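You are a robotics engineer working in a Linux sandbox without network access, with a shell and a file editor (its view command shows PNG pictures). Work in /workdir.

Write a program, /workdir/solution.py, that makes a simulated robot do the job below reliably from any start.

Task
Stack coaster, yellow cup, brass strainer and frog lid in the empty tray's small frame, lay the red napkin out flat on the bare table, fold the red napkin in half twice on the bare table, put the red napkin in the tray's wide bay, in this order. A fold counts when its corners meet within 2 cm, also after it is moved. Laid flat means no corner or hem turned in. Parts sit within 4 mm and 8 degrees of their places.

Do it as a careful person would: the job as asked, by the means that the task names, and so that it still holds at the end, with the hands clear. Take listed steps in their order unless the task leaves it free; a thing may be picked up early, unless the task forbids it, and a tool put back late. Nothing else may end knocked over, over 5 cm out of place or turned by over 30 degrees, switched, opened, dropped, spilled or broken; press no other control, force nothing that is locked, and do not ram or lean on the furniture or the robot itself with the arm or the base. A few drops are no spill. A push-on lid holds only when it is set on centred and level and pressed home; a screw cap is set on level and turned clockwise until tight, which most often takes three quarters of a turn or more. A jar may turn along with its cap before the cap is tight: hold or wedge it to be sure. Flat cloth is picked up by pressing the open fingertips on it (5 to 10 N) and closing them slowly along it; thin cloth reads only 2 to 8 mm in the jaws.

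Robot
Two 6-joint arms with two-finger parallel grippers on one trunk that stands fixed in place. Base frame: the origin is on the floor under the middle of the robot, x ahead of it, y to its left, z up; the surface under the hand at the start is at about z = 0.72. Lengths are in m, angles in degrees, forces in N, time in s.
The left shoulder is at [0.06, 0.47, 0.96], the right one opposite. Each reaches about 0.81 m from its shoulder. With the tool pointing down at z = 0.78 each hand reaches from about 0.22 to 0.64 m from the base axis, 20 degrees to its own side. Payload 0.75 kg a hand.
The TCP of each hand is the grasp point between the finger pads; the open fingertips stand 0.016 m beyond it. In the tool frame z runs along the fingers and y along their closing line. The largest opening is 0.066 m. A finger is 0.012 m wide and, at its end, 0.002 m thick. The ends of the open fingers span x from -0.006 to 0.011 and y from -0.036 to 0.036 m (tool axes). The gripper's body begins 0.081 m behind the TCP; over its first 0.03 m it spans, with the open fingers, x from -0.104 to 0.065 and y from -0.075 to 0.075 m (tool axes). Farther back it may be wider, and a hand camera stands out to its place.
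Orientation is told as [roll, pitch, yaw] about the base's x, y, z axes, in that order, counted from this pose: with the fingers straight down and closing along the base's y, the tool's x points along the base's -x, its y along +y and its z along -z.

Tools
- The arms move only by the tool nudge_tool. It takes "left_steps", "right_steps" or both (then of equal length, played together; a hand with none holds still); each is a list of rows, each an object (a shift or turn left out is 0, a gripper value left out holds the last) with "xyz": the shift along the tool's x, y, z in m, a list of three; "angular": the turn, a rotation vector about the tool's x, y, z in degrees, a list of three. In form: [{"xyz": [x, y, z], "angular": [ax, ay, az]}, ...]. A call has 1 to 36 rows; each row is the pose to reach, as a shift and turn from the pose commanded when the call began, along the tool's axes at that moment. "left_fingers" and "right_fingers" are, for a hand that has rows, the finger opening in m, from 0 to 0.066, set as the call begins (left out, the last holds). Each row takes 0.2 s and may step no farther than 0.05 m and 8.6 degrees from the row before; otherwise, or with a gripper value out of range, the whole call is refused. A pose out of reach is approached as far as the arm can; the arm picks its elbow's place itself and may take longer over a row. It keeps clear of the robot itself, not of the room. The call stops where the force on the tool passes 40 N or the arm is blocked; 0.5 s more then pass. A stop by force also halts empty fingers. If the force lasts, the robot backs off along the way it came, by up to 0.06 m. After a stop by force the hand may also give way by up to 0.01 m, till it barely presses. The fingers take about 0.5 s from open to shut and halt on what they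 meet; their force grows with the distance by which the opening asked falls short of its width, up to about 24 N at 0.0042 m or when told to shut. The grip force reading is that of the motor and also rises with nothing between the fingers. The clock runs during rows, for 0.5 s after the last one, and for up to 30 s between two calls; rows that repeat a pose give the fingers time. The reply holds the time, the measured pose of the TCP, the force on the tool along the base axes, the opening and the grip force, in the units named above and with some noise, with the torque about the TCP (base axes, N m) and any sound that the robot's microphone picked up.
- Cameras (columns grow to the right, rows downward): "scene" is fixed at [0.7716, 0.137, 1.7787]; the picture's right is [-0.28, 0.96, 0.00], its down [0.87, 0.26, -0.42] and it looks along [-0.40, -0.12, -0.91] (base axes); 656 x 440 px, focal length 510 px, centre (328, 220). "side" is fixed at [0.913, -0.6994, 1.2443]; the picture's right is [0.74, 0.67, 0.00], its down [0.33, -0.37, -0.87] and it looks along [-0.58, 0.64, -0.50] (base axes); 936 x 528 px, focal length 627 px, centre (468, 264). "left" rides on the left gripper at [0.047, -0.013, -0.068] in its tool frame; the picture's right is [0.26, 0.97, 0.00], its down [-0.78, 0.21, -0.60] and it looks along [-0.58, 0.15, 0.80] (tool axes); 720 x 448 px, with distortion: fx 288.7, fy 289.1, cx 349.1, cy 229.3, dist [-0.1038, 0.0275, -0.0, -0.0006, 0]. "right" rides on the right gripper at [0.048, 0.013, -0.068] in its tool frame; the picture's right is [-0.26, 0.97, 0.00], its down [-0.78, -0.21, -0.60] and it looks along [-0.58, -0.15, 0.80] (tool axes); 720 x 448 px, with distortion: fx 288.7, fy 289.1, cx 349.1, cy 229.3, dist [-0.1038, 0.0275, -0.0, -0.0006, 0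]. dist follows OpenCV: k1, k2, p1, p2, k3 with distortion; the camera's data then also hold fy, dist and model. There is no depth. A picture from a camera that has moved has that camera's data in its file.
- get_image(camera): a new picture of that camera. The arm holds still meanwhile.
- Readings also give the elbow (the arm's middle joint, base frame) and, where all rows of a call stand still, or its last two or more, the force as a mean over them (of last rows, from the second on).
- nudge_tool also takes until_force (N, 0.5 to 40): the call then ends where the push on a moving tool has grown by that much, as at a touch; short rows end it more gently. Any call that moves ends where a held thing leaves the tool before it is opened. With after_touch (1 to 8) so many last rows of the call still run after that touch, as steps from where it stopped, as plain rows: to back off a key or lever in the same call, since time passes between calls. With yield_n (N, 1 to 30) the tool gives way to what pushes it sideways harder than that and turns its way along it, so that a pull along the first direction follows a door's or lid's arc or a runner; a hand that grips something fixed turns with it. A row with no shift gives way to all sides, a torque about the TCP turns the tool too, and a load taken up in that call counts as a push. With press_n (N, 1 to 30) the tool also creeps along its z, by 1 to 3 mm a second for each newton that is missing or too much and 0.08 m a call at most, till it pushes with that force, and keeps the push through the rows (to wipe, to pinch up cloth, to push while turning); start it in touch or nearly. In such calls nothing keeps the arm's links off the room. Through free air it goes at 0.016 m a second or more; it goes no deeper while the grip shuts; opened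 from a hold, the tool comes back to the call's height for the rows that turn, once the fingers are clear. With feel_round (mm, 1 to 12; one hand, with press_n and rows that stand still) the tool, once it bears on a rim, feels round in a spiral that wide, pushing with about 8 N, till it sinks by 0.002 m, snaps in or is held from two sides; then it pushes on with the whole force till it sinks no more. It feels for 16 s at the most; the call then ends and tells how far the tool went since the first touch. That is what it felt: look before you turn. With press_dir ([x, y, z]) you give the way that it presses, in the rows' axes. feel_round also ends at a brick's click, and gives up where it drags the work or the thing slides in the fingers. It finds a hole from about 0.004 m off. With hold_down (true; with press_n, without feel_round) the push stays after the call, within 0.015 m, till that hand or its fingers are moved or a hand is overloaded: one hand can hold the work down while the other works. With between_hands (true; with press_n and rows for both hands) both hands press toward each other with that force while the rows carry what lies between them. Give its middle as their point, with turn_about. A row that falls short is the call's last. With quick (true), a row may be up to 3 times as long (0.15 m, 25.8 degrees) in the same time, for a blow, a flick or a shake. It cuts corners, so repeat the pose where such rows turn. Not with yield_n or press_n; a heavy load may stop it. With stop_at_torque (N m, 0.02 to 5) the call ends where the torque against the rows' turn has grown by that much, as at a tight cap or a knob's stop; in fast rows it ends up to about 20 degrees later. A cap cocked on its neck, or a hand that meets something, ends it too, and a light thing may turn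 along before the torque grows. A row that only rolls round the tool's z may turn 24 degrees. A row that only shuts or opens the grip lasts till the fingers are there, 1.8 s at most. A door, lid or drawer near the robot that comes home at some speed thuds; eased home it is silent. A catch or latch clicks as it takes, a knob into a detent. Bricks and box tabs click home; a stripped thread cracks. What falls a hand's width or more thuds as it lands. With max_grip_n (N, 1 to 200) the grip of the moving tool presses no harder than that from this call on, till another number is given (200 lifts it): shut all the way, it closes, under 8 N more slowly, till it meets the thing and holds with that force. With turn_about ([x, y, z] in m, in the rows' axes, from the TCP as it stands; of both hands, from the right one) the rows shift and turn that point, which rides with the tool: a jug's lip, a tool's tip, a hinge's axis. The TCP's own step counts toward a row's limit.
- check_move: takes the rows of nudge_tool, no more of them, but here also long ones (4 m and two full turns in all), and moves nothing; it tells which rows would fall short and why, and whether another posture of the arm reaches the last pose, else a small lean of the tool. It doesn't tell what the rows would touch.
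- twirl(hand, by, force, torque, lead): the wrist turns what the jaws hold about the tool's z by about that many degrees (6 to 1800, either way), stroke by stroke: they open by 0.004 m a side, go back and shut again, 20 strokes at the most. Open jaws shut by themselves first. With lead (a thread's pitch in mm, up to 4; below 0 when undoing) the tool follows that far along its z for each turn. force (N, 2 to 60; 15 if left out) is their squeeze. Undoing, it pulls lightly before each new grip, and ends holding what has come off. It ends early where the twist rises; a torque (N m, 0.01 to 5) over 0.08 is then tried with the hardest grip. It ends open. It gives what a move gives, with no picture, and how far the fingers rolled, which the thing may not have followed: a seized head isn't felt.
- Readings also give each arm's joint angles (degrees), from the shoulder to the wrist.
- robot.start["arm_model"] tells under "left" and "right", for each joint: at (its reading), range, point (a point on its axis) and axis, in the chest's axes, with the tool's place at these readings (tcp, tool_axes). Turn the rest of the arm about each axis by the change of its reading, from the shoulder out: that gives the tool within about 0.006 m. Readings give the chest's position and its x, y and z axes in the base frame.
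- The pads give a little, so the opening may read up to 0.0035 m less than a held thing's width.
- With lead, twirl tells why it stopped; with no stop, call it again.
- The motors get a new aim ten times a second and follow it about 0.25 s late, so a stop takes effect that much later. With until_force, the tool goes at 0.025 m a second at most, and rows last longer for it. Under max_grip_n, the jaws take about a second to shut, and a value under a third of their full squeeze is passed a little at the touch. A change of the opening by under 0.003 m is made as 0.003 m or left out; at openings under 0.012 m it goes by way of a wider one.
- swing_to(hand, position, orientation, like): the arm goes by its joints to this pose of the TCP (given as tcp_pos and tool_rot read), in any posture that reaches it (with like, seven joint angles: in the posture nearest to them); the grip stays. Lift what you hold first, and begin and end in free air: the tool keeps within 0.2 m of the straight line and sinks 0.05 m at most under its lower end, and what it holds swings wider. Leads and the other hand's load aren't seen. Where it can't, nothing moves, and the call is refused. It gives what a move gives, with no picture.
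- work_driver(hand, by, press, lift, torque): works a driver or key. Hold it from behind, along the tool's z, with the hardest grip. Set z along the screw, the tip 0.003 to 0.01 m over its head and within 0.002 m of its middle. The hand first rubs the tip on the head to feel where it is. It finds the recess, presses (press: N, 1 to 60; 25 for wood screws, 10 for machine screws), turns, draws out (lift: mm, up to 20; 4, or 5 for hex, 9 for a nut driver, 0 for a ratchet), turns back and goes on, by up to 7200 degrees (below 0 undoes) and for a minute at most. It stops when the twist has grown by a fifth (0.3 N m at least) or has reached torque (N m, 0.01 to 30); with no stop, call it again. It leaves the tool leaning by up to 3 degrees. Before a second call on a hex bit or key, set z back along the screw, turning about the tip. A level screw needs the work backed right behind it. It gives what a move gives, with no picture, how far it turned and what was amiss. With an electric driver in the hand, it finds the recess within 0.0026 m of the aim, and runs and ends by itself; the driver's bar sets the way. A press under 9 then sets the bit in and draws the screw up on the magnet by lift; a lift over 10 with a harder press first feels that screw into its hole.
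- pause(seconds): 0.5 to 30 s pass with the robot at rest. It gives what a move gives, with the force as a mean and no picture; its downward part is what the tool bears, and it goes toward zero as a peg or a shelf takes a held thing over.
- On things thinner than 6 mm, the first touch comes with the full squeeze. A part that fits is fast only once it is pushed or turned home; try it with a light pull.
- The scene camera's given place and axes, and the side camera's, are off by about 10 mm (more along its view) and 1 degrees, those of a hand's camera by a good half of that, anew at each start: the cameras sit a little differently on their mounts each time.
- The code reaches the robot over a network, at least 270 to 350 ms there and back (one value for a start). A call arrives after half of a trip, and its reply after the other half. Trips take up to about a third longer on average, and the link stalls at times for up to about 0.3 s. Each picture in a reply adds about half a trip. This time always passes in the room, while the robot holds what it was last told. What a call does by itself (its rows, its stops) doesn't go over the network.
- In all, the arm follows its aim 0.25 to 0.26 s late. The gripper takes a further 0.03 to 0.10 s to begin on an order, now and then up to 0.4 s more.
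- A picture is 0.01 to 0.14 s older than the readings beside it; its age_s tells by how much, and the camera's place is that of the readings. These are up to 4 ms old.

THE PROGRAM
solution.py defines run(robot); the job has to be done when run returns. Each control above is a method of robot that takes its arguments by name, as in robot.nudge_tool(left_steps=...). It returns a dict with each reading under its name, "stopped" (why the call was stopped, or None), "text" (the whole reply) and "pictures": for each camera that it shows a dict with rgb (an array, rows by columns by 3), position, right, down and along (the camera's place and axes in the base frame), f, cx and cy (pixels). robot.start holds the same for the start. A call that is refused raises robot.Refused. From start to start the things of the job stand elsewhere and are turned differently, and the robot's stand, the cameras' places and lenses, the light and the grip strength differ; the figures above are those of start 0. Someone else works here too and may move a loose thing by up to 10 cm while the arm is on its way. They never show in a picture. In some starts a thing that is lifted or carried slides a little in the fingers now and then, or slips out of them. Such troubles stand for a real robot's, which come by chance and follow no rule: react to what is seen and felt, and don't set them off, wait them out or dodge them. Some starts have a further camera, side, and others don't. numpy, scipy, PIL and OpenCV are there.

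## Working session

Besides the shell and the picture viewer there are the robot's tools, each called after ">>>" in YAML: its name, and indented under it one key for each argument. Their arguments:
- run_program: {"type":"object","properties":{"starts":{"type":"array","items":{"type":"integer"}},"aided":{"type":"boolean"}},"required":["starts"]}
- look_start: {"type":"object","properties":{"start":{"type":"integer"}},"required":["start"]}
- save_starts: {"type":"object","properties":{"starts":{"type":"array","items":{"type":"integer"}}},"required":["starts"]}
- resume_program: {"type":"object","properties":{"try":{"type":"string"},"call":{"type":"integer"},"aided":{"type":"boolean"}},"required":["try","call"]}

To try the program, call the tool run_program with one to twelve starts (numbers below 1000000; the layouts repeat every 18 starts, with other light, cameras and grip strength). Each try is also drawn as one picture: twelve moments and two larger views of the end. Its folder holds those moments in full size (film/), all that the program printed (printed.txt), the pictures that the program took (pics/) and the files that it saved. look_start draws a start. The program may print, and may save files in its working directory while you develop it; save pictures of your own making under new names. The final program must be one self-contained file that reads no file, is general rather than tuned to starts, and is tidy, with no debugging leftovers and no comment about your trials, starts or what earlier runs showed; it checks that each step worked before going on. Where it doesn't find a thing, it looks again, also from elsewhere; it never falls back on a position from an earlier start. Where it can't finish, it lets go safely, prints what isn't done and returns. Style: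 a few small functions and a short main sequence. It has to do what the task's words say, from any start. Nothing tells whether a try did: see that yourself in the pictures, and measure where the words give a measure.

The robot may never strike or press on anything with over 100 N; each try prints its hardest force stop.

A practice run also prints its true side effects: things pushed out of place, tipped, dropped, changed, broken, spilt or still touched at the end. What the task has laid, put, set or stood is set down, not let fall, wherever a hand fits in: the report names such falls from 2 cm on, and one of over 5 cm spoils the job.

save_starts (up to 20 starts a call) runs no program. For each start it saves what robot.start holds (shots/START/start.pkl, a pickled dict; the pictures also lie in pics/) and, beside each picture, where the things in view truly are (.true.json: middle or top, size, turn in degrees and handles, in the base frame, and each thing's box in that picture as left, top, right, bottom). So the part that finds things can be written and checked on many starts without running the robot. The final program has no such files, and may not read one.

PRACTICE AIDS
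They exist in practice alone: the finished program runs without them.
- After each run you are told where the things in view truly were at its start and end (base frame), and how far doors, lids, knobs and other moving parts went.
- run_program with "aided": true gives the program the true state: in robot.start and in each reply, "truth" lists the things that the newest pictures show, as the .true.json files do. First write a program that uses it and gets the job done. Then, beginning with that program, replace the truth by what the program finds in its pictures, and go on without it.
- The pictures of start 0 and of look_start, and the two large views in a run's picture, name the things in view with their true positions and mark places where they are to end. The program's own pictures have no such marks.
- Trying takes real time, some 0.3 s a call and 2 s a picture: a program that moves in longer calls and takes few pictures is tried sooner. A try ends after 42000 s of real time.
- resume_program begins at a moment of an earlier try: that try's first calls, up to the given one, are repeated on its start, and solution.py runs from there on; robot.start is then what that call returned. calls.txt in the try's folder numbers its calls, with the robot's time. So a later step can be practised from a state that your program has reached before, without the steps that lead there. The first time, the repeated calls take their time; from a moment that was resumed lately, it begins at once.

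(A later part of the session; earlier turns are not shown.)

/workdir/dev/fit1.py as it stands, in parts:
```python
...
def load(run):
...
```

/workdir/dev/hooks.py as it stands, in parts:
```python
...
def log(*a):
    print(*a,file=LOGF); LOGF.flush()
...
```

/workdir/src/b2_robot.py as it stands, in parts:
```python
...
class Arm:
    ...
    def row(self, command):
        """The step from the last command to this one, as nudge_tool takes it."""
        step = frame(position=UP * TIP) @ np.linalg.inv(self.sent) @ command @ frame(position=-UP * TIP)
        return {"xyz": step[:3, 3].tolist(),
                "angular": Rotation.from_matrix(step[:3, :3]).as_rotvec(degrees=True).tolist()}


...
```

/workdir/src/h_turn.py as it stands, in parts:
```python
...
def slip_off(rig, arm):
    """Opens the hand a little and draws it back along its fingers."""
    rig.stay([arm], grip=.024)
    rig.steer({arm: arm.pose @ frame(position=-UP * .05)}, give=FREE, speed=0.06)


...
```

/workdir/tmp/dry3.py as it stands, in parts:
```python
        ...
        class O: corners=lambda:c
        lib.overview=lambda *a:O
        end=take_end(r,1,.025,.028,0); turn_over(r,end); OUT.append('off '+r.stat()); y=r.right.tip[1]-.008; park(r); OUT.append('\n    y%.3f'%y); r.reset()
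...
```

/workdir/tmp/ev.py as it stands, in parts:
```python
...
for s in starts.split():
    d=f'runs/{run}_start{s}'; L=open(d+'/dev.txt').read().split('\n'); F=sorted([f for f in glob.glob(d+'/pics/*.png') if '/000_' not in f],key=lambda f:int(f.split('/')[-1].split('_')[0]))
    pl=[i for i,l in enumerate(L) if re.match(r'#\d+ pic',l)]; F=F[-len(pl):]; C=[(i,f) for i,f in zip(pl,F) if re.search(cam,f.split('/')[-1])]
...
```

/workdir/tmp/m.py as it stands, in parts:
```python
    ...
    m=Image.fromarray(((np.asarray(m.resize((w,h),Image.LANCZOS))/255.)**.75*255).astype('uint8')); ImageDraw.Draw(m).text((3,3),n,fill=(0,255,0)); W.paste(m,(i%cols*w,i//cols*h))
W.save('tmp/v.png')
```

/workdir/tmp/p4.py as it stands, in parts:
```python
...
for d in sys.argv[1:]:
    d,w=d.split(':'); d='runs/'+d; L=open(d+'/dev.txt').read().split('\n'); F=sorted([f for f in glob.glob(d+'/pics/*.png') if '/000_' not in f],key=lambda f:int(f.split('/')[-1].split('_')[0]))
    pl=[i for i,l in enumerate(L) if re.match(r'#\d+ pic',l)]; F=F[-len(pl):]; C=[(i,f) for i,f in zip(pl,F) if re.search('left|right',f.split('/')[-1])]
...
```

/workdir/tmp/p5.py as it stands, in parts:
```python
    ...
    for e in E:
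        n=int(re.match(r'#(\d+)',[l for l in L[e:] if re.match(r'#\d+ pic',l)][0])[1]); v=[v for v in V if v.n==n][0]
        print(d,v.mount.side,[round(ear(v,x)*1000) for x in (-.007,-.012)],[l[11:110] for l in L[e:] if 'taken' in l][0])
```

```bash
cd /workdir
for s in 126 127 128 130 131 133 142; do echo == $s; grep ^RES runs/213_start$s/dev.txt | grep -E "heap|hem|tow|close|sweep|spread|curled" | cut -c5-135 | sed 's/, /,/g; s/  */ /g'; done
```

```text
== 126
heap [[91,166,6],[41,-3,2],[135,-84,1],[209,113,34]] (0.37,0.765)
 hem [(0,3),(1,1)] [[91,165],[41,-4],[135,-85],[209,112]]
 close [('l',0,[-1,0,-3],-29),('r',1,[-2,-1,1],26)]
 sweep True [('l',0.0025,'hd-29 t15>151',[2,-5,-1],[[17,0,-9]]),('r',0.0016,'hd18 t10>18',[2,7,-1],[[9,1,-1]])]
 spread [115. 125. 243. 163.] [238. 179.] [14,1,1,7] (0.38,0.766) 0.0875728559659942 [0.0024,0.0016]
 hem [(3,7),(0,1)] [[-1,118],[14,-12],[62,-130],[157,95]]
 close [('l',3,[-4,-2,-4],-141),('r',0,[-1,-2,0],-56)]
 sweep False [('l',0.0,'hd-147 t10>-147',[0,-2,18],[[26,1,7]]),('r',0.0,'hd-61 t20>119',[-1,4,22],[[8,-2,24]])]
 hem [(0,1),(2,10)] [[-1,118],[14,-12],[62,-130],[157,95]]
 close [('l',0,[-1,0,0],-56),('r',2,[10,-9,2],105)]
 sweep True [('l',0.0023,'hd-53 t10>-53',[-9,-11,0],[[14,1,-7]]),('r',0.0014,'hd-251 t10>109',[1,1,-2],[[1,-2,0]])
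 spread [124. 159. 240. 227.] [255. 134.] [13,1,8,7] (0.39,0.771) 0.121 [0.0022,0.0014]
 curled False
 hem [(0,5),(2,13)] [[-6,136],[58,27],[6,-127],[192,24]]
 close [('l',0,[0,-1,0],-58),('r',2,[0,-8,2],50)]
 sweep True [('l',0.002,'hd-57 t10>-57',[-4,-2,0],[[17,3,-5]]),('r',0.0018,'hd50 t10>50',[-4,6,-2],[[14,-3,-4]])]
 spread [128. 165. 233. 224.] [266. 126.] [11,1,8,6] (0.41,0.77) 0.121 [0.002,0.0018]
 curled False
 hem [(3,5),(0,8)] [[-9,137],[55,22],[-4,-137],[180,10]]
close_ups Trouble no clear way for the arms
 hem [(0,96),(2,12)] [[-9,137],[55,22],[-4,-137],[180,10]]
 close [('l',0,[94,-16,1],-134),('r',2,[1,-9,2],57)]
 sweep True [('l',0.0073,'hd-135 t10>-135',[5,-5,1],[]),('r',0.0017,'hd50 t10>50',[-1,6,-2],[[5,0,-1]])]
 spread [172. 145. 234. 131.] [273. 90.] [1,0,8,5] (0.33,0.757) 0.121 [0.0025,0.0017]
 hem [(3,6),(2,15)] [[12,147],[86,-9],[6,-132],[120,74]]
 close [('l',3,[-5,-1,-2],-154),('r',2,[1,-8,2],84)]
 sweep True [('l',0.0086,'hd-148 t10>-148',[3,-7,1],[[16,8,-13]]),('r',0.0017,'hd72 t10>72',[-5,6,-3],[[19,-1,-5]]
 spread [265. 219. 262. 247.] [349. 354.] [1,1,9,16] (0.75,0.756) 0.121 [0.0017,0.0016]
 curled True
 spread [271. 209. 262. 251.] [350. 354.] [1,1,7,12] (0.74,0.754) 0.121 [0.0017,0.0016]
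== 127
heap [[89,136,4],[-2,-8,1],[160,-115,1],[209,37,23]] (0.45,0.754)
 hem [(1,5),(2,4)] [[89,140],[-2,-4],[160,-111],[209,41]]
 close [('l',1,[2,1,2],18),('r',2,[3,1,2],103)]
 sweep True [('l',0.001,'hd14 t10>14',[0,-7,-2],[[17,-1,-4]]),('r',0.0018,'hd-254 t10>106',[2,2,-3],[[18,5,-13]])]
 spread [277. 266. 247. 274.] [384. 368.] [4,13,13,8] (0.87,0.745) 0.121 [0.0005,0.0018]
 hem [(0,4),(1,5)] [[266,124],[-10,133],[-16,-142],[233,-148]]
 tow [309,114] [0,-40] [[538,136],[270,101],[275,-139],[523,-139]]
 hem [(0,4),(1,7)] [[248,127],[-20,92],[-15,-148],[233,-148]]
 close [('l',0,[-1,1,-1],-129),('r',1,[2,-3,-1],-40)]
 sweep True [('l',0.0021,'hd-108 t15>-108',[3,-6,-2],[[1,2,-20]]),('r',0.0018,'hd-55 t20>125',[13,0,-3],[[32,17,0]
 spread [242. 222. 272. 229.] [350. 333.] [30,6,4,6] (0.78,0.751) 0.121 [0.0021,0.0016]
 curled False
 hem [(3,4),(0,16)] [[-8,136],[-41,-113],[177,-176],[226,92]]
 tow [302,119] [0,-40] [[277,97],[246,-101],[470,-170],[500,101]]
 hem [(3,4),(0,19)] [[-13,88],[-44,-110],[180,-179],[210,92]]
 close [('l',3,[-1,-1,-3],-133),('r',0,[-6,-7,-17],-33)]
 sweep False [('l',0.0018,'hd-120 t15>-120',[4,-6,-1],[[5,2,-22]]),('r',0.0,'hd-48 t20>132',[5,9,-3],[[22,-12,-12]
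 hem [(1,1),(2,3)] [[-40,88],[-44,-110],[182,-177],[211,91]]
 tow [281,-95] [35,20] [[249,97],[271,-83],[470,-167],[501,100]]
 hem [(0,13),(1,4)] [[-41,88],[-19,-92],[180,-176],[211,91]]
 tow [276,82] [35,20] [[288,133],[269,-85],[470,-167],[501,100]]
== 128
heap [[184,169,1],[21,28,3],[155,-94,1],[206,133,3]] (0.36,0.782)
 hem [(0,6),(1,3)] [[184,173],[21,32],[155,-90],[206,137]]
 close [('l',0,[-1,-2,2],-127),('r',1,[0,-1,0],3)]
 sweep True [('l',0.0018,'hd-100 t20>-100',[5,-1,-1],[[25,1,-12],[-3,30,3]]),('r',0.0022,'hd3 t40>3',[1,1,-4],[[1
 spread [262. 255. 262. 82.] [303. 295.] [23,18,1,5] (0.61,0.779) 0.121 [0.0018,0.002]
 curled False
 hem [(1,6),(2,4)] [[-9,141],[-29,-127],[227,-55],[70,155]]
 tow [385,-90] [40,69] [[371,160],[391,-43],[614,-43],[458,167]]
 hem [(0,2),(1,5)] [[-17,148],[3,-55],[226,-55],[70,155]]
 close [('l',0,[-1,-2,0],-51),('r',1,[0,1,1],36)]
 sweep True [('l',0.002,'hd-52 t10>-52',[5,4,-2],[[21,2,-4]]),('r',0.0014,'hd35 t10>35',[6,4,-3],[[10,1,-20]])]
 spread [261. 255. 278. 185.] [343. 349.] [7,26,1,5] (0.75,0.756) 0.121 [0.002,0.0014]
 curled True
 spread [263. 254. 278. 187.] [347. 348.] [9,24,1,6] (0.76,0.757) 0.121 [0.002,0.0014]
 hem [(3,4),(0,15)] [[-12,136],[-17,-126],[244,-101],[173,168]]
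 tow [396,112] [80,-139] [[423,5],[419,-185],[684,-117],[536,106]]
 hem [(0,4),(1,5)] [[35,-7],[31,-197],[296,-129],[148,94]]
 close [('l',0,[0,-2,2],5),('r',1,[1,0,2],54)]
 sweep True [('l',0.0022,'hd-9 t20>-9',[2,-6,-1],[[23,-2,-17]]),('r',0.0017,'hd58 t15>58',[6,0,-4],[[20,3,-14]])]
 spread [258. 256. 278. 215.] [361. 351.] [23,20,1,6] (0.78,0.751) 0.121 [0.0022,0.0018]
 curled True
 spread [259. 255. 279. 230.] [368. 355.] [18,19,1,5] (0.8,0.749) 0.121 [0.0022,0.0018]
 hem [(1,10),(2,3)] [[-26,128],[-29,-124],[229,-133],[208,145]]
 tow [383,-93] [40,69] [[371,161],[409,-44],[605,-120],[597,157]]
 hem [(1,11),(2,4)] [[-17,149],[21,-56],[217,-132],[209,145]]
 tow [580,-91] [-35,-20] [[377,166],[406,-47],[570,-143],[616,128]]
== 130
heap [[94,122,2],[14,-26,1],[154,-120,1],[164,100,0]] (0.39,0.755)
 hem [(1,5),(2,2)] [[94,120],[14,-28],[154,-122],[164,98]]
 close [('l',1,[1,1,2],24),('r',2,[1,-1,2],100)]
 sweep True [('l',0.0014,'hd19 t10>19',[0,-2,-2],[[16,-2,-4]]),('r',0.002,'hd-256 t10>104',[0,2,-2],[[17,1,-17]])]
 spread [271. 254. 262. 271.] [380. 368.] [6,20,26,2] (0.92,0.747) 0.121 [0.0,0.0018]
 hem [(0,7),(1,7)] [[265,129],[-8,131],[-12,-137],[250,-141]]
 close [('l',0,[-4,0,-3],-132),('r',1,[1,-5,-3],-46)]
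 sweep True [('l',0.0022,'hd-157 t20>23',[3,-4,-1],[[13,1,-16]]),('r',0.0018,'hd-70 t20>110',[12,-1,-1],[[16,1,7]]
 spread [230. 250. 274. 210.] [345. 335.] [25,0,6,2] (0.82,0.756) 0.121 [0.0022,0.0016]
 curled True
 spread [233. 258. 272. 226.] [355. 343.] [26,0,5,2] (0.84,0.755) 0.121 [0.0022,0.0016]
 hem [(3,4),(0,8)] [[-3,120],[-15,-122],[251,-118],[213,153]]
 close [('l',3,[-1,0,1],-119),('r',0,[0,-6,-6],-48)]
 sweep True [('l',0.0016,'hd-122 t10>-122',[4,-5,-1],[[17,1,-2]]),('r',0.0023,'hd-63 t20>117',[7,8,-1],[[28,-7,12]
 spread [139. 233. 261. 228.] [311. 287.] [7,5,5,16] (0.68,0.78) 0.121 [0.0018,0.0022]
 curled False
 hem [(2,5),(3,8)] [[-18,-132],[111,-142],[240,52],[-20,109]]
 tow [497,22] [-35,20] [[268,-149],[410,-147],[509,60],[266,105]]
 hem [(3,8),(0,48)] [[-22,-141],[120,-139],[219,68],[-24,113]]
 tow [275,-112] [35,-20] [[324,-176],[443,-150],[513,78],[252,72]]
 hem [(3,7),(0,12)] [[34,-168],[153,-142],[223,86],[-38,80]]
 tow [285,48] [20,35] [[310,-151],[442,-149],[534,74],[292,115]]
 hem [(2,7),(3,12)] [[20,-143],[152,-141],[244,82],[2,123]]
 close [('l',2,[-3,-1,-2],-142),('r',3,[-9,-7,2],-46)]
 sweep True [('l',0.0016,'hd-172 t20>8',[7,-6,0],[[16,2,-2]]),('r',0.002,'hd-67 t20>113',[7,3,-2],[[6,1,2]])]
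 spread [245. 235. 233. 220.] [347. 312.] [1,1,12,12] (0.78,0.757) 0.121 [0.0016,0.0018]
 curled True
 spread [258. 240. 233. 247.] [368. 322.] [2,1,11,9] (0.83,0.755) 0.121 [0.0016,0.0018]
== 131
heap [[100,163,3],[32,1,3],[143,-69,1],[190,99,1]] (0.35,0.765)
 hem [(0,5),(1,4)] [[100,166],[32,4],[143,-66],[190,102]]
 close [('l',0,[2,0,0],-26),('r',1,[3,-3,0],26)]
 sweep True [('l',0.0024,'hd-22 t10>-22',[5,-9,1],[[16,0,-10]]),('r',0.0016,'hd28 t10>28',[3,5,-1],[[11,3,-3]])]
 spread [262. 93. 255. 261.] [329. 270.] [20,11,2,7] (0.58,0.754) 0.121 [0.0019,0.0016]
 curled False
 hem [(0,22),(1,3)] [[-8,138],[-14,-128],[67,-186],[225,12]]
 close [('l',0,[4,-5,-13],-52),('r',1,[2,-1,2],43)]
 sweep True [('l',0.0014,'hd-48 t10>-48',[1,-6,0],[[22,4,-20]]),('r',0.0022,'hd36 t10>36',[3,3,-2],[[13,3,-7]])]
 spread [266. 79. 262. 260.] [329. 266.] [24,6,1,7] (0.54,0.758) 0.121 [0.0014,0.0022]
 curled False
 hem [(3,6),(0,8)] [[-26,137],[-13,-122],[45,-184],[215,16]]
 tow [294,137] [40,-69] [[298,99],[261,-87],[328,-167],[513,19]]
 hem [(0,7),(1,11)] [[8,75],[-29,-111],[38,-191],[223,-5]]
 close [('l',0,[1,-3,-2],-41),('r',1,[3,-1,2],22)]
 sweep True [('l',0.0019,'hd-30 t10>-30',[0,-6,0],[[21,2,-6]]),('r',0.0032,'hd40 t10>40',[5,1,-2],[[17,3,-4]])]
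 spread [262. 82. 267. 261.] [323. 277.] [12,8,1,7] (0.55,0.759) 0.121 [0.0016,0.0032]
 curled False
 hem [(0,8),(2,2)] [[-19,137],[-20,-129],[57,-188],[220,18]]
 tow [339,-130] [-35,-20] [[277,157],[254,-113],[309,-186],[500,9]]
 hem [(0,6),(1,19)] [[-13,133],[-36,-137],[19,-210],[210,-15]]
 tow [269,-106] [40,0] [[275,155],[298,-115],[343,-183],[507,29]]
 hem [(0,6),(2,9)] [[-15,131],[8,-139],[53,-207],[217,5]]
 tow [341,-144] [-35,-20] [[289,153],[268,-121],[297,-201],[500,-15]]
== 133
heap [[91,93,4],[80,-33,1],[173,-102,1],[244,54,16]] (0.36,0.757)
 hem [(1,26),(2,2)] [[91,92],[80,-34],[173,-103],[244,53]]
 close [('l',1,[-27,13,2],1),('r',2,[-2,-3,2],107)]
 sweep False [('l',0.0031,'hd3 t10>3',[12,3,1],[[4,-2,2]]),('r',0.0,'hd-253 t10>107',[24,-24,6],[[-18,37,10]])]
 hem [(0,67),(1,32)] [[84,84],[80,-34],[163,-108],[244,53]]
 close [('l',0,[54,47,0],-102),('r',1,[-32,12,2],-7)]
 sweep True [('l',0.0034,'hd-99 t5>81',[6,0,0],[[-8,-30,-10]]),('r',0.0028,'hd2 t10>2',[7,4,2],[[-6,-10,5]])]
 spread [182. 39. 239. 160.] [219. 222.] [13,1,1,5] (0.39,0.766) 0.0887169383661383 [0.0031,0.0028]
 hem [(3,6),(0,42)] [[-31,64],[27,-98],[61,-131],[142,96]]
 close [('l',3,[-2,-1,-2],-135),('r',0,[20,38,-8],-59)]
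 sweep True [('l',0.0017,'hd-140 t10>-140',[2,-2,-1],[[12,3,-12]]),('r',0.0028,'hd-68 t20>112',[0,7,-2],[[-6,-21,-
 spread [ 95. 149. 249. 178.] [227. 219.] [34,4,1,24] (0.42,0.784) 0.085 [0.0017,0.0028]
 hem [(0,47),(1,48)] [[-3,-117],[100,-105],[221,-17],[-10,93]]
 tow [268,-42] [35,20] [[297,-79],[394,-86],[519,-2],[271,88]]
 hem [(3,6),(1,51)] [[7,-95],[104,-102],[229,-18],[-19,72]]
 close [('l',3,[0,0,2],-14),('r',1,[-45,-20,-1],101)]
 sweep True [('l',0.0017,'hd-17 t10>-17',[1,-5,0],[[13,0,-2]]),('r',0.0022,'hd-254 t10>106',[7,3,-2],[[8,-45,-4]])
 spread [ 39. 199. 231. 210.] [237. 201.] [2,4,1,9] (0.39,0.783) 0.10282985749205661 [0.0014,0.0022]
 hem [(2,4),(3,13)] [[-22,-89],[24,-87],[199,9],[-6,113]]
 close [('l',2,[-3,1,2],-166),('r',3,[2,-5,2],-46)]
 sweep False [('l',0.0,'hd-174 t20>6',[4,-2,3],[[9,-12,8]]),('r',0.0017,'hd-84 t20>96',[-1,5,-3],[[21,2,5]])]
 hem [(2,4),(3,6)] [[-22,-90],[24,-88],[193,18],[-9,115]]
 tow [271,91] [20,-35] [[268,-75],[314,-72],[483,35],[310,92]]
== 142
heap [[80,140,3],[-6,24,1],[188,-78,1],[210,105,3]] (0.46,0.757)
 hem [(1,2),(2,4)] [[80,138],[-6,22],[188,-80],[210,103]]
 close [('l',1,[-2,1,2],13),('r',2,[-2,-3,2],108)]
 sweep True [('l',0.0017,'hd7 t10>7',[1,-4,0],[[12,-1,-2]]),('r',0.0021,'hd-248 t10>112',[3,1,-1],[[16,-4,-3]])]
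 spread [275. 262. 244. 267.] [381. 360.] [5,11,12,22] (0.9,0.742) 0.121 [0.0013,0.0019]
 curled True
 spread [275. 265. 244. 261.] [382. 356.] [5,10,8,28] (0.9,0.748) 0.121 [0.0013,0.0019]
 hem [(0,7),(1,7)] [[268,128],[-8,134],[-14,-135],[235,-133]]
 tow [530,32] [-35,20] [[515,90],[281,70],[282,-203],[535,-172]]
 hem [(0,6),(1,7)] [[225,154],[-9,134],[-8,-139],[245,-108]]
 close [('l',0,[-3,0,-1],-127),('r',1,[0,-4,-4],-46)]
 sweep True [('l',0.0017,'hd-108 t20>-108',[4,-2,-1],[[10,3,-16]]),('r',0.0015,'hd-40 t10>140',[2,1,-2],[[8,3,-12]
 spread [253. 259. 263. 252.] [373. 353.] [23,20,6,25] (0.9,0.746) 0.121 [0.0015,0.0013]
 curled True
 spread [258. 258. 263. 254.] [376. 354.] [22,15,7,24] (0.92,0.744) 0.121 [0.0015,0.0013]
 hem [(1,5),(2,8)] [[-12,136],[-17,-128],[255,-143],[250,121]]
 tow [294,-164] [-40,69] [[298,126],[222,-111],[474,-209],[548,43]]
 hem [(1,5),(2,10)] [[8,190],[-68,-47],[184,-145],[258,107]]
 close [('l',1,[-3,3,2],36),('r',2,[-4,-2,-4],115)]
 sweep False [('l',0.0015,'hd45 t20>-135',[4,-8,0],[[4,-4,4]]),('r',0.0,'hd-244 t10>116',[4,6,-1],[[12,-1,-1]])]
 hem [(0,11),(1,10)] [[7,190],[-60,-53],[165,-149],[256,96]]
 tow [327,100] [-35,-20] [[263,109],[226,-119],[463,-209],[521,50]]
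 hem [(0,9),(1,9)] [[-27,173],[-64,-55],[173,-145],[231,114]]
 close [('l',0,[-1,-3,-9],-60),('r',1,[-3,0,2],43)]
 sweep True [('l',0.0017,'hd-57 t10>123',[2,0,0],[[12,2,-11]]),('r',0.0019,'hd32 t15>-148',[5,-2,-2],[[7,0,1]])]
 spread [224. 243. 265. 229.] [349. 330.] [24,1,3,24] (0.83,0.755) 0.121 [0.0017,0.0017]
 curled True
 spread [248. 242. 266. 243.] [368. 338.] [18,1,2,25] (0.85,0.748) 0.121 [0.0017,0.0017]
```

```bash
cd /workdir; cat > tmp/ov.py <<'E'
import sys,glob,re,json,cv2
import numpy as np
# ov.py RUN 'starts' 'overview indices' [size] [event]: rectified scene pictures at log events (x up, y left)
run,starts,which=sys.argv[1:4]; S=int(sys.argv[4]) if len(sys.argv)>4 else 180; ev=sys.argv[5] if len(sys.argv)>5 else 'overview'; rows=[]
for s in starts.split():
    d=f'runs/{run}_start{s}'; L=open(d+'/dev.txt').read().split('\n'); F=sorted([f for f in glob.glob(d+'/pics/*.png') if '/000_' not in f],key=lambda f:int(f.split('/')[-1].split('_')[0]))
    pl=[i for i,l in enumerate(L) if re.match(r'#\d+ pic',l)]; F=F[-len(pl):]; C=[(i,f) for i,f in zip(pl,F) if 'scene' in f]
    E=[i for i,l in enumerate(L) if re.match(r'RES +'+ev,l)]; row=[]
    for w in map(int,which.split()):
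        if w>=len(E) or -w>len(E): row.append(np.zeros((S,S,3),np.uint8)); continue
        f=C[sum(i<E[w] for i,_ in C)-1][1]; im=cv2.imread(f); c=json.load(open(f[:-4]+'.json'))
        def rect(m,r,n):
            x,y=np.meshgrid(np.linspace(r,-r,n)+m[0],np.linspace(r,-r,n)+m[1],indexing='ij'); p=np.dstack([x,y,0*x+.723])-c['position']; z=p@c['along']
            return cv2.remap(im,(c['cx']+c['f']*(p@c['right'])/z).astype('f'),(c['cy']+c['f']*(p@c['down'])/z).astype('f'),cv2.INTER_CUBIC),x,y
        t,x,y=rect([.43,-.05],.4,200); t=t.astype(float)+3; red=(np.log(t[...,2]/t[...,1])-np.log(t[...,1]/t[...,0])>.5).astype('uint8'); n,lab,st,_=cv2.connectedComponentsWithStats(red); k=lab==1+np.argmax(st[1:,4])
        t=rect([(x[k].max()+x[k].min())/2,(y[k].max()+y[k].min())/2],.19,S)[0]; t=(np.clip(t/max(np.percentile(t,99),1),0,1)**.9*255).astype('uint8'); cv2.putText(t,f'{s}:'+f.split('/')[-1][:3],(2,11),0,.38,(255,0,0)); row.append(t)
    rows.append(np.hstack(row))
if len(which.split())<3:
    k=1500//rows[0].shape[1]; rows+=[0*rows[0]]*(-len(rows)%k); rows=[np.hstack(rows[i:i+k]) for i in range(0,len(rows),k)]
cv2.imwrite('tmp/v.png',np.vstack(rows))
E
python3 tmp/ov.py 213 '126 127 128 130 131 133 142' '2 3 4 5 6 7 8' 214
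```

```text
(no output)
```

View /workdir/tmp/v.png

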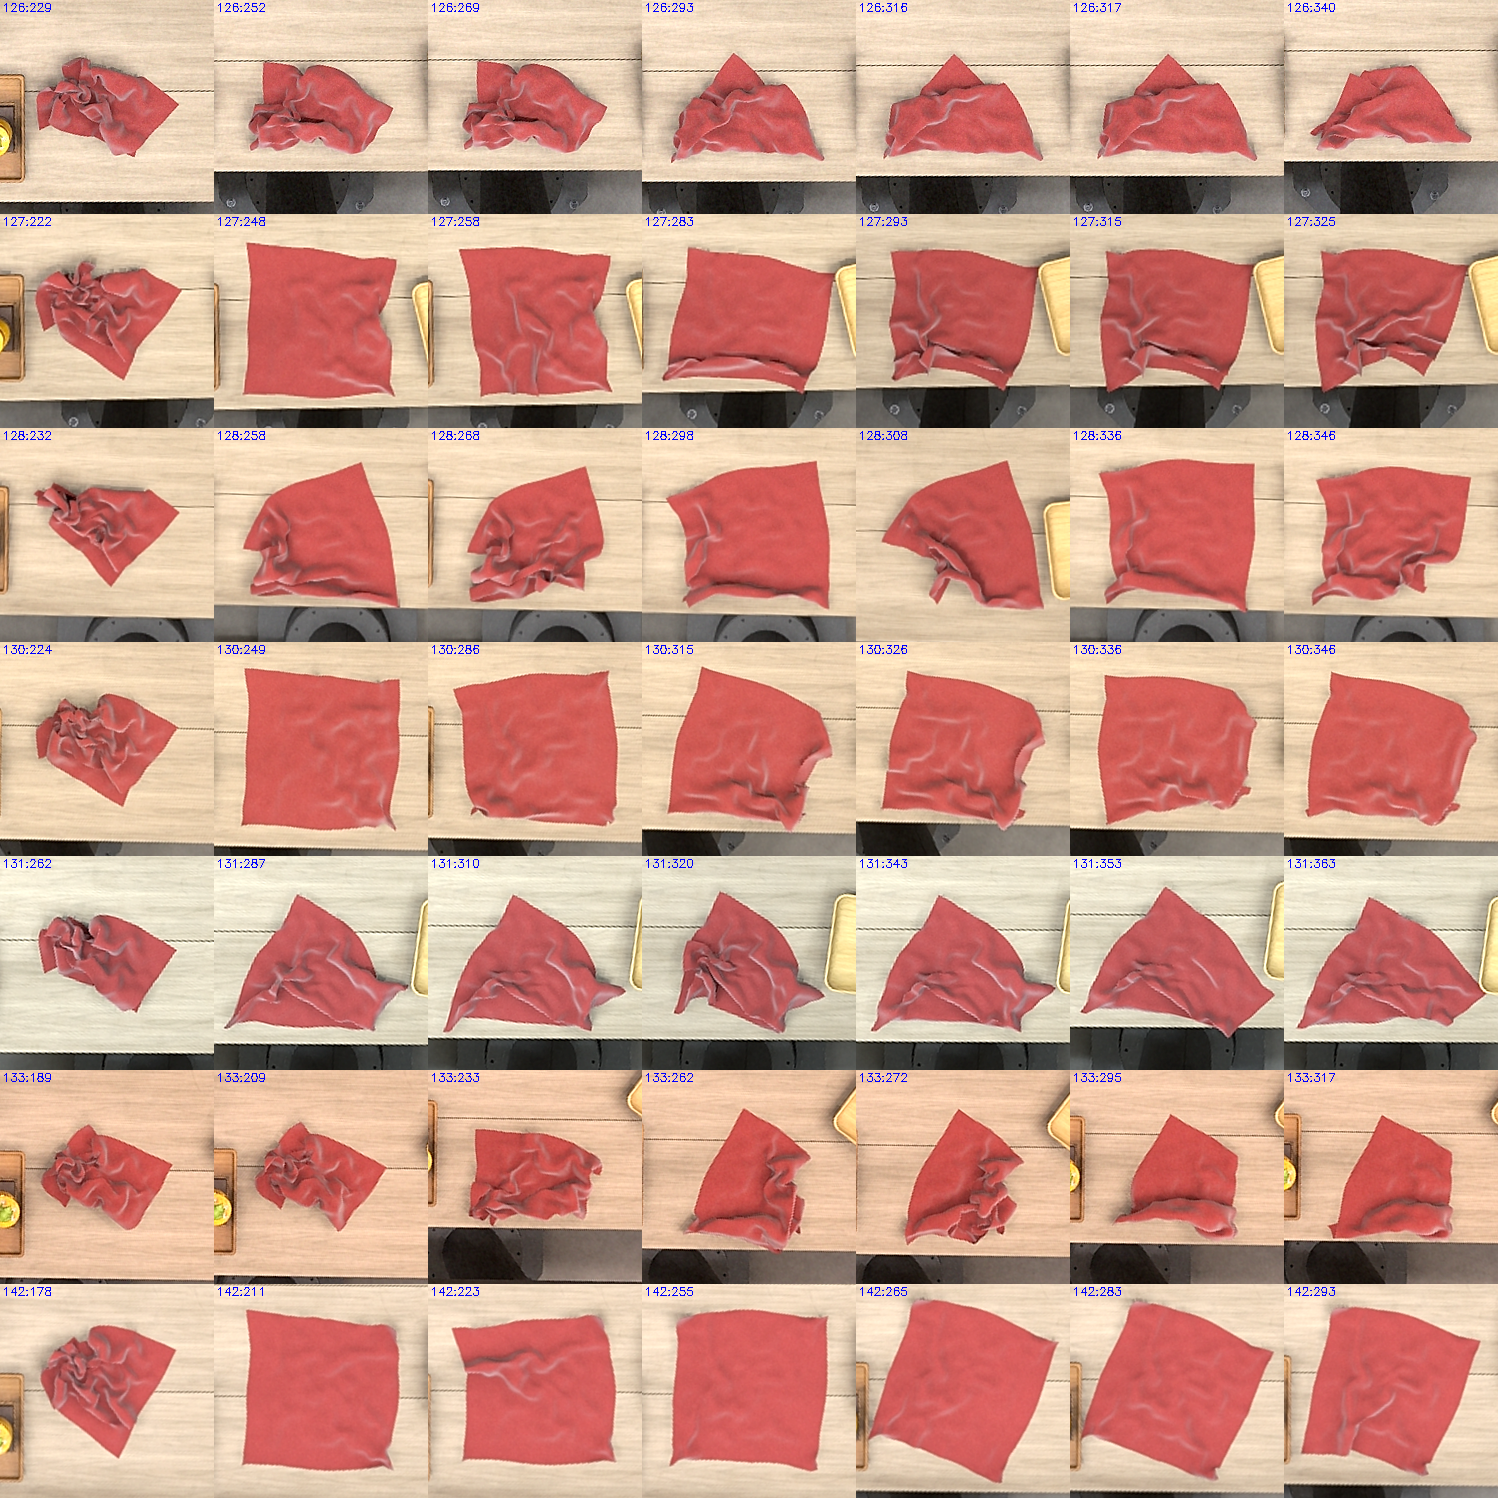

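```bash
cd /workdir; cat tmp/p3.py; for s in 127 130 142; do python3 tmp/p3.py runs/213_start$s 2>&1 | cut -c1-220 | head -5; done; for s in 135 137 138 139 143; do echo == $s; grep ^RES runs/213_start$s/dev.txt | grep -E "heap|hem|tow|laid|grips|before|pinch |drawn|down|F1" | cut -c5-150 | sed 's/, /,/g; s/  */ /g'; done
```

```text
from p1 import *
run='/workdir/runs/'+sys.argv[1]; st,out=outlines(run); rig=rigof(st,int(run.split('start')[1]))
for f,d,c in out:
    o=mk(d); C=o.corners()
    if o.area>.055: print(f.split('/')[-1],lies_flat(rig.room,o),round(o.area,4),norm(C-np.roll(C,1,0)),norm(C-np.roll(C,2,0))[:2],rig.room.bare(C,0),round(heading(C[2:].sum(0)-C[:2].sum(0))),[(t:=o.tip_near(p,.008,span=16,widest=150)) and int(t.angle) for p in C],round(C[:,0].min()-rig.room.edge,3))
Traceback (most recent call last):
  File "/workdir/tmp/p3.py", line 2, in <module>
    run='/workdir/runs/'+sys.argv[1]; st,out=outlines(run); rig=rigof(st,int(run.split('start')[1]))
                                             ~~~~~~~~^^^^^
  File "/workdir/tmp/p1.py", line 8, in outlines
Traceback (most recent call last):
  File "/workdir/tmp/p3.py", line 2, in <module>
    run='/workdir/runs/'+sys.argv[1]; st,out=outlines(run); rig=rigof(st,int(run.split('start')[1]))
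                                             ~~~~~~~~^^^^^
  File "/workdir/tmp/p1.py", line 8, in outlines
Traceback (most recent call last):
  File "/workdir/tmp/p3.py", line 2, in <module>
    run='/workdir/runs/'+sys.argv[1]; st,out=outlines(run); rig=rigof(st,int(run.split('start')[1]))
                                             ~~~~~~~~^^^^^
  File "/workdir/tmp/p1.py", line 8, in outlines
== 135
heap [[109,99,2],[15,-9,3],[157,-112,1],[179,110,0]] (0.38,0.761)
 hem [(1,1),(2,3)] [[109,100],[15,-8],[157,-111],[179,111]]
laid [1,2,3,0] [259,255,267,271] [358,384] [16,1,1,3] (0.9,0.739)
state laid 306
 grips [-5 15] [3,250]
 before [-127,130,-130,137]
pinch [2.2,1.9] hand [0,0] moved [13,-22,25,-14] now [-113,109,-105,123]
 drawn l [9,18]
 drawn r [11]
 down [ 0.317 -0.074] [255] ['hd-90 t36>7','hd90 t15>64'] [0.0022,0.0019]
F1 False T-B left [-14,33,1] right [17,36,-2]
 tow [359,-55] [0,-124] [[421,-71],[442,-104],[416,-74],[403,-84]]
== 137
heap [[152,139,9],[101,-33,1],[179,-98,1],[215,98,1]] (0.33,0.773)
 hem [(0,6),(1,26)] [[152,140],[101,-32],[179,-97],[215,99]]
 hem [(0,17),(1,53)] [[11,109],[23,-127],[24,-141],[209,22]]
 tow [290,1] [20,-35] [[303,199],[338,-54],[344,-74],[497,135]]
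 hem [(3,4),(0,20)] [[13,92],[48,-161],[54,-181],[207,28]]
 tow [315,168] [0,-80] [[293,115],[345,-81],[349,-99],[486,113]]
 hem [(3,5),(0,18)] [[3,8],[55,-188],[59,-206],[196,6]]
 tow [316,91] [0,-40] [[280,66],[351,-105],[357,-120],[480,95]]
 hem [(3,6),(0,13)] [[-10,-41],[61,-212],[67,-227],[190,-12]]
laid [3,0,1,2] [249,232,252,278] [356,357] [11,23,1,1] (0.94,0.743)
state laid 262
 grips [-10 15] [0,247]
 before [-117,131,-118,131]
pinch [1.8,1.8] hand [1,1] moved [5,-16,-5,-24] now [-114,114,-124,107]
 drawn l [2,13]
 drawn r [4,23]
 grips [-10 15] [0,245]
 before [-115,129,-118,129]
pinch [1.8,1.8] hand [0,2] moved [1,-19,-3,-20] now [-114,110,-123,108]
 drawn l [0,17]
 drawn r [-3,17]
 grips [-15 20] [0,246]
 before [-113,130,-118,131]
pinch [1.8,1.5] hand [1,2] moved [1,-15,5,-7] now [-113,114,-115,122]
 drawn l [10]
 drawn r [6,4]
 down [0.33 0.12] [254] ['hd-91 t39>25','hd90 t41>31'] [0.0018,0.0015]
F1 True T-B left [-3,30,0] right [3,23,6]
== 138
heap [[146,61,1],[5,-38,1],[186,-75,1],[179,123,1]] (0.43,0.769)
 hem [(1,2),(2,7)] [[146,60],[5,-39],[186,-76],[179,122]]
 tow [546,54] [-69,-40] [[529,158],[345,71],[492,-35],[573,169]]
 hem [(1,3),(2,5)] [[146,61],[-38,-26],[109,-132],[190,72]]
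 tow [375,84] [35,20] [[528,157],[364,104],[491,-35],[573,169]]
 hem [(1,2),(2,5)] [[145,60],[-19,7],[108,-132],[190,72]]
 tow [399,104] [20,35] [[523,159],[378,151],[491,-34],[573,169]]
 hem [(1,2),(2,5)] [[140,62],[-5,54],[108,-131],[190,72]]
laid [1,2,3,0] [276,248,266,255] [355,384] [1,9,1,7] (0.88,0.739)
state laid 250
 grips [10 20] [0,243]
 before [-136,139,-129,136]
pinch [2.1,2.1] hand [1,2] moved [16,-13,16,-11] now [-121,125,-115,123]
 drawn l [18,12]
 drawn r [8,10]
 down [0.369 0.12 ] [241] ['hd-91 t13>-41','hd89 t39>31'] [0.0021,0.0021]
F1 True T-B left [12,9,6] right [10,16,0]
== 139
heap [[94,101,2],[20,-2,1],[189,-71,1],[209,136,10]] (0.39,0.773)
 hem [(1,4),(2,3)] [[94,99],[20,-4],[189,-73],[209,134]]
laid [1,2,3,0] [272,265,254,275] [371,382] [6,20,6,3] (0.9,0.74)
state laid 198
 grips [15 15] [0,240]
 before [-136,136,-126,128]
pinch [1.7,0.0] hand [2,2] moved [21,-15,-11,-11] now [-116,120,-139,115]
 drawn l [21,13]
 drawn r [-10,11]
 grips [15 15] [0,242]
 before [-131,130,-124,127]
pinch [5.2,2.1] hand [2,1] moved [12,-10,6,-5] now [-121,119,-120,122]
 drawn l [12,11]
 drawn r [6,2]
 grips [15 15] [0,242]
 before [-130,130,-125,129]
pinch [1.8,1.8] hand [-2,0] moved [9,-12,5,-8] now [-120,120,-120,122]
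 drawn l [13,7]
 drawn r [9,3]
 down [0.317 0.12 ] [239] ['hd-91 t13>-62','hd-270 t38>25'] [0.0017,0.0018]
F1 True T-B left [7,11,2] right [10,12,6]
== 143
heap [[86,143,6],[25,-7,1],[120,-117,1],[235,73,4]] (0.44,0.762)
 hem [(0,4),(1,3)] [[86,143],[25,-7],[120,-117],[235,73]]
 hem [(1,3),(2,5)] [[117,159],[15,37],[115,-115],[236,72]]
laid [1,2,3,0] [272,266,263,268] [374,382] [4,16,3,15] (0.9,0.738)
state laid 188
 grips [15 15] [0,244]
 before [-133,139,-127,136]
pinch [1.6,1.8] hand [2,1] moved [19,-11,10,-11] now [-116,126,-118,124]
 drawn l [16,11]
 drawn r [9,8]
 down [0.33 0.027] [240] ['hd-90 t17>-60','hd-268 t35>22'] [0.0016,0.0018]
F1 True T-B left [6,6,11] right [11,15,3]
```

```bash
cd /workdir; cat > tmp/tops.py <<'E'
import sys,glob,cv2,numpy as np
run=sys.argv[1]; S=int(sys.argv[3]) if len(sys.argv)>3 else 240; cols=[]
for s in sys.argv[2].split():
    F=sorted(glob.glob(f'runs/{run}_start{s}/top*.png')); idx=list(map(int,sys.argv[4].split())) if len(sys.argv)>4 else range(4); c=[]
    for i in idx:
        t=cv2.resize(cv2.imread(F[i]),(S,S),interpolation=cv2.INTER_AREA) if i<len(F) else np.zeros((S,S,3),np.uint8)
        t=(np.clip(t/max(np.percentile(t,99),1),0,1)*255).astype('uint8'); cv2.putText(t,s,(2,11),0,.4,(255,0,0)); c.append(t)
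    cols.append(np.vstack(c))
k=1500//S; 
if len(cols)>k: cols+=[0*cols[0]]*(-len(cols)%k)
cv2.imwrite('tmp/v.png',np.vstack([np.hstack(cols[i:i+k]) for i in range(0,len(cols),k)]))
E
python3 tmp/ov.py 213 '135 137 138 139 143' '2' 260; cp tmp/v.png tmp/a.png; python3 tmp/tops.py 213 '135 137 138 139 143' 260 '0 1 2'; python3 -c "
import cv2,numpy as np
a=cv2.imread('tmp/a.png'); b=cv2.imread('tmp/v.png'); cv2.imwrite('tmp/v.png',np.vstack([a[:,:b.shape[1]],b]))"
```

```text
(no output)
```

View /workdir/tmp/v.png

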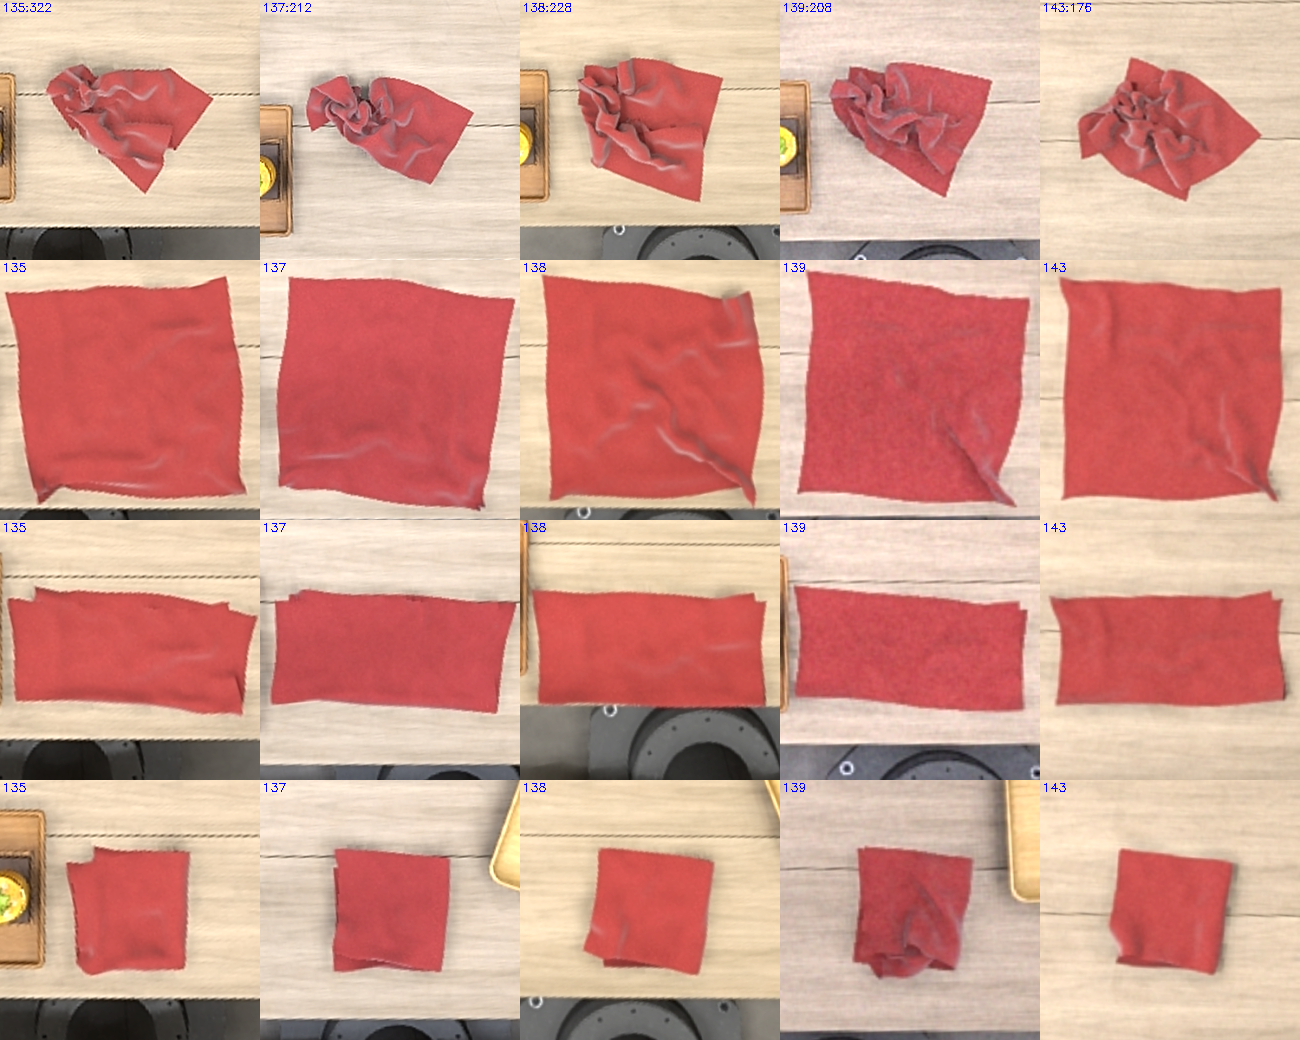

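```bash
cd /workdir/tmp; for s in 127 130 142; do python3 p3.py 213_start$s 2>&1 | cut -c1-220 | head -5; done; cd ..; grep -E "^RES" runs/213_start139/dev.txt | sed -n '/state t1/,/taken/p' | cut -c5-170;  grep -E "^RES" runs/213_start143/dev.txt | sed -n '/state t1/,$p' | grep -v -E "far|carry" | cut -c5-170; grep -n -B2 -A12 "def look_over" src/*.py | cut -d- -f3-
```

```text
248_scene.png False 0.0663 [0.27  0.268 0.239 0.27 ] [0.364 0.376] True -2 [89, 52, 103, 89] 0.025
258_scene.png False 0.0613 [0.265 0.23  0.239 0.268] [0.338 0.369] True 3 [95, 62, 104, 88] 0.02
283_scene.png False 0.0588 [0.241 0.253 0.223 0.265] [0.361 0.334] False -13 [53, 72, 89, 96] -0.005
315_scene.png False 0.056 [0.25  0.204 0.234 0.264] [0.348 0.32 ] False -8 [82, 76, 89, 82] -0.009
249_scene.png True 0.0677 [0.27  0.254 0.249 0.263] [0.369 0.362] True -2 [89, 75, 95, 91] 0.038
286_scene.png False 0.0641 [0.215 0.241 0.256 0.267] [0.339 0.352] True 6 [64, 129, 84, 94] 0.038
336_scene.png False 0.0556 [0.254 0.249 0.169 0.229] [0.316 0.316] True 3 [81, 72, None, 89] 0.011
346_scene.png False 0.0575 [0.248 0.232 0.203 0.231] [0.329 0.316] True -10 [75, 139, 145, 89] 0.03
211_scene.png False 0.0688 [0.27  0.259 0.241 0.262] [0.354 0.374] True -2 [98, 59, 131, 89] 0.071
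223_scene.png False 0.0652 [0.231 0.262 0.251 0.26 ] [0.345 0.366] True 6 [89, 82, 133, 88] 0.075
255_scene.png False 0.0696 [0.252 0.256 0.269 0.261] [0.377 0.357] True -4 [52, 96, 96, None] 0.062
265_scene.png False 0.0683 [0.251 0.245 0.265 0.261] [0.37  0.352] True -21 [53, 96, 99, 126] 0.014
283_scene.png False 0.0666 [0.252 0.247 0.248 0.26 ] [0.37  0.342] True -24 [66, 83, 87, 125] 0.02
state t1 308
 overview 0.0359 [136, 288] -4 0.92 [130, 276, 118, 282] (0.5, 0.744)
 overview 0.036 [136, 288] -4 0.91 [129, 277, 118, 282] (0.5, 0.744)
end 1 [409, -9] 85 [[275, -2, 1], [286, -8, 3], [12, -14, 7], [-1, -5, 1]]
 crease [-23, 121]
 pinched 0.002 hd-95 t22>-79 [-5, 102, 6] moved [[-13, 5, 0], [-7, -5, 0]]
 sight ([-13, -9], [[9, 15, 7], [3, 0, 2]])
 slide hd-29 t59>104 [92, 48, -22] [-6, 90, 17] [[5, 19, 6], [-3, 0, 1]]
 slide hd-29 t59>104 [92, 46, -18] [27, 94, 8] [[5, 21, 6], [-5, 0, 1]]
 slide hd-6 t53>91 [87, 35, -27] [29, 19, 3] [[15, 15, 26], [6, -7, 22]]
 taken True [0.002, 0.0015] [[19, 10, -28], [-9, -1, -34]] [30, 19, 92, 34]
state t1 227
 overview 0.0349 [136, 281] 2 0.91 [125, 275, 116, 277] (0.5, 0.741)
 overview 0.0349 [136, 281] 2 0.91 [125, 275, 116, 277] (0.5, 0.741)
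end 1 [439, -106] 91 [[273, -6, 4], [279, -12, 15], [12, -18, 4], [-3, -6, 1]]
 crease [-20, 123]
 pinched 0.0056 hd-90 t22>-69 [-1, 116, 5] moved [[-5, 5, 2], [-1, 1, 0]]
 sight ([-7, -15], [[16, -2, 6], [5, 5, 1]])
 slide hd-26 t58>96 [97, 53, -40] [-7, 104, 17] [[7, 0, 4], [-5, 5, 1]]
 slide hd-25 t59>98 [99, 52, -38] [27, 104, 5] [[6, 2, 4], [-6, 7, 1]]
 slide hd0 t57>97 [85, 52, -37] [28, 21, 1] [[13, -1, 22], [3, 1, 20]]
 taken True [0.0018, 0.002] [[-14, 4, -24], [-10, 1, -32]] [29, 21, 110, 31]
 sight ([-22, -41], [[4, 7, 3], [1, 0, 12]])
 sight ([-11, 0], [[9, 9, 3], [5, 5, 18]])
 sight ([2, -4], [[6, 13, 3], [3, 8, 17]])
 off [475, 39] [[-3, -3, 3], [2, 3, 12], [-4, -53, 41], [-1, -59, 45]] tip [-7, -41, 15]
 off [476, 40] [[-4, -4, 1], [3, 4, 2], [6, 4, 3], [8, 1, 10]] tip [-5, 1, 18]
 overview 0.0179 [139, 142] -6 0.9 [136, 117, 132, 135] (0.27, 0.747)
F2 True 3D 15 xy 12 [[-7, -5, 1], [0, 3, 2], [3, 3, 3], [5, 0, 10]]
state t2 275
 overview 0.0179 [140, 142] -7 0.91 [136, 115, 134, 133] (0.27, 0.747)
 overview 0.0179 [140, 142] -6 0.91 [136, 115, 133, 135] (0.27, 0.747)
room 3D 15 xy 12 [[-7, -5, 1], [0, 3, 2], [3, 3, 3], [5, 0, 10]] [139, -328, 4]
 overview 0.0179 [139, 142] -6 0.91 [136, 115, 134, 133] (0.27, 0.747)
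end -1 [480, 37] -97 [[2, 8, 1], [-7, 2, 2], [-7, -1, 3], [-5, -4, 10]]
 crease [0, 139]
 pinched 0.0022 hd83 t23>61 [31, 126, 5] moved [[0, 0, 0], [1, 0, -1], [0, 0, 0], [0, 5, -1]]
 sight ([-9, 1], [[12, 6, 1], [3, 0, 1], [3, -3, 1], [5, 0, 9]])
 slide hd39 t53>-87 [96, 39, -20] [-11, 104, 17] [[10, 8, 1], [1, 2, 1], [0, -1, 2], [3, 1, 8]]
 slide hd39 t53>-87 [97, 36, -16] [33, 105, 6] [[8, 11, 1], [0, 5, 1], [-1, 2, 2], [2, 3, 9]]
 slide hd-7 t58>-85 [93, 40, -41] [34, 25, 4] [[18, -1, 12], [11, -4, 20], [11, -5, 22], [14, -2, 26]]
 taken True [0.0028, 0.0022] [[-26, 9, -14], [-30, 9, -26], [-33, 1, -27], [-30, -10, -22]] [35, 25, 99, 34]
 off [405, 479] [[1, -6, 7], [-1, 6, 7], [4, -4, 8], [4, -9, 14]] tip [-28, -5, 65]
 overview 0.0164 [138, 149] -13 0.8 [89, 141, 134, 139] (0.24, 0.759)
STOW 3D 16 xy 14 [[-1, -3, 7], [-2, 9, 7], [2, -1, 8], [2, -6, 14]] box [-75, -77] [63, 71] (0.24, 0.759)
Trouble the napkin has come unfolded


src/d_survey.py:148:def look_over(rig):
    """A scene picture with the hands out of the way. Finds the tray and the dish again if they have moved."""
    park(rig)
    view = rig.look()
    for thing in (TRAY, DISH):
        pose, score = thing.spot(view, thing.place - .12, thing.place + .12, cell=0.004)
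        if score > 0.45 and norm(pose[:3, 3] - thing.place) > .015:
            thing.put(pose)
            thing.fit([view])
            mark(rig.room, thing)
    return view
```

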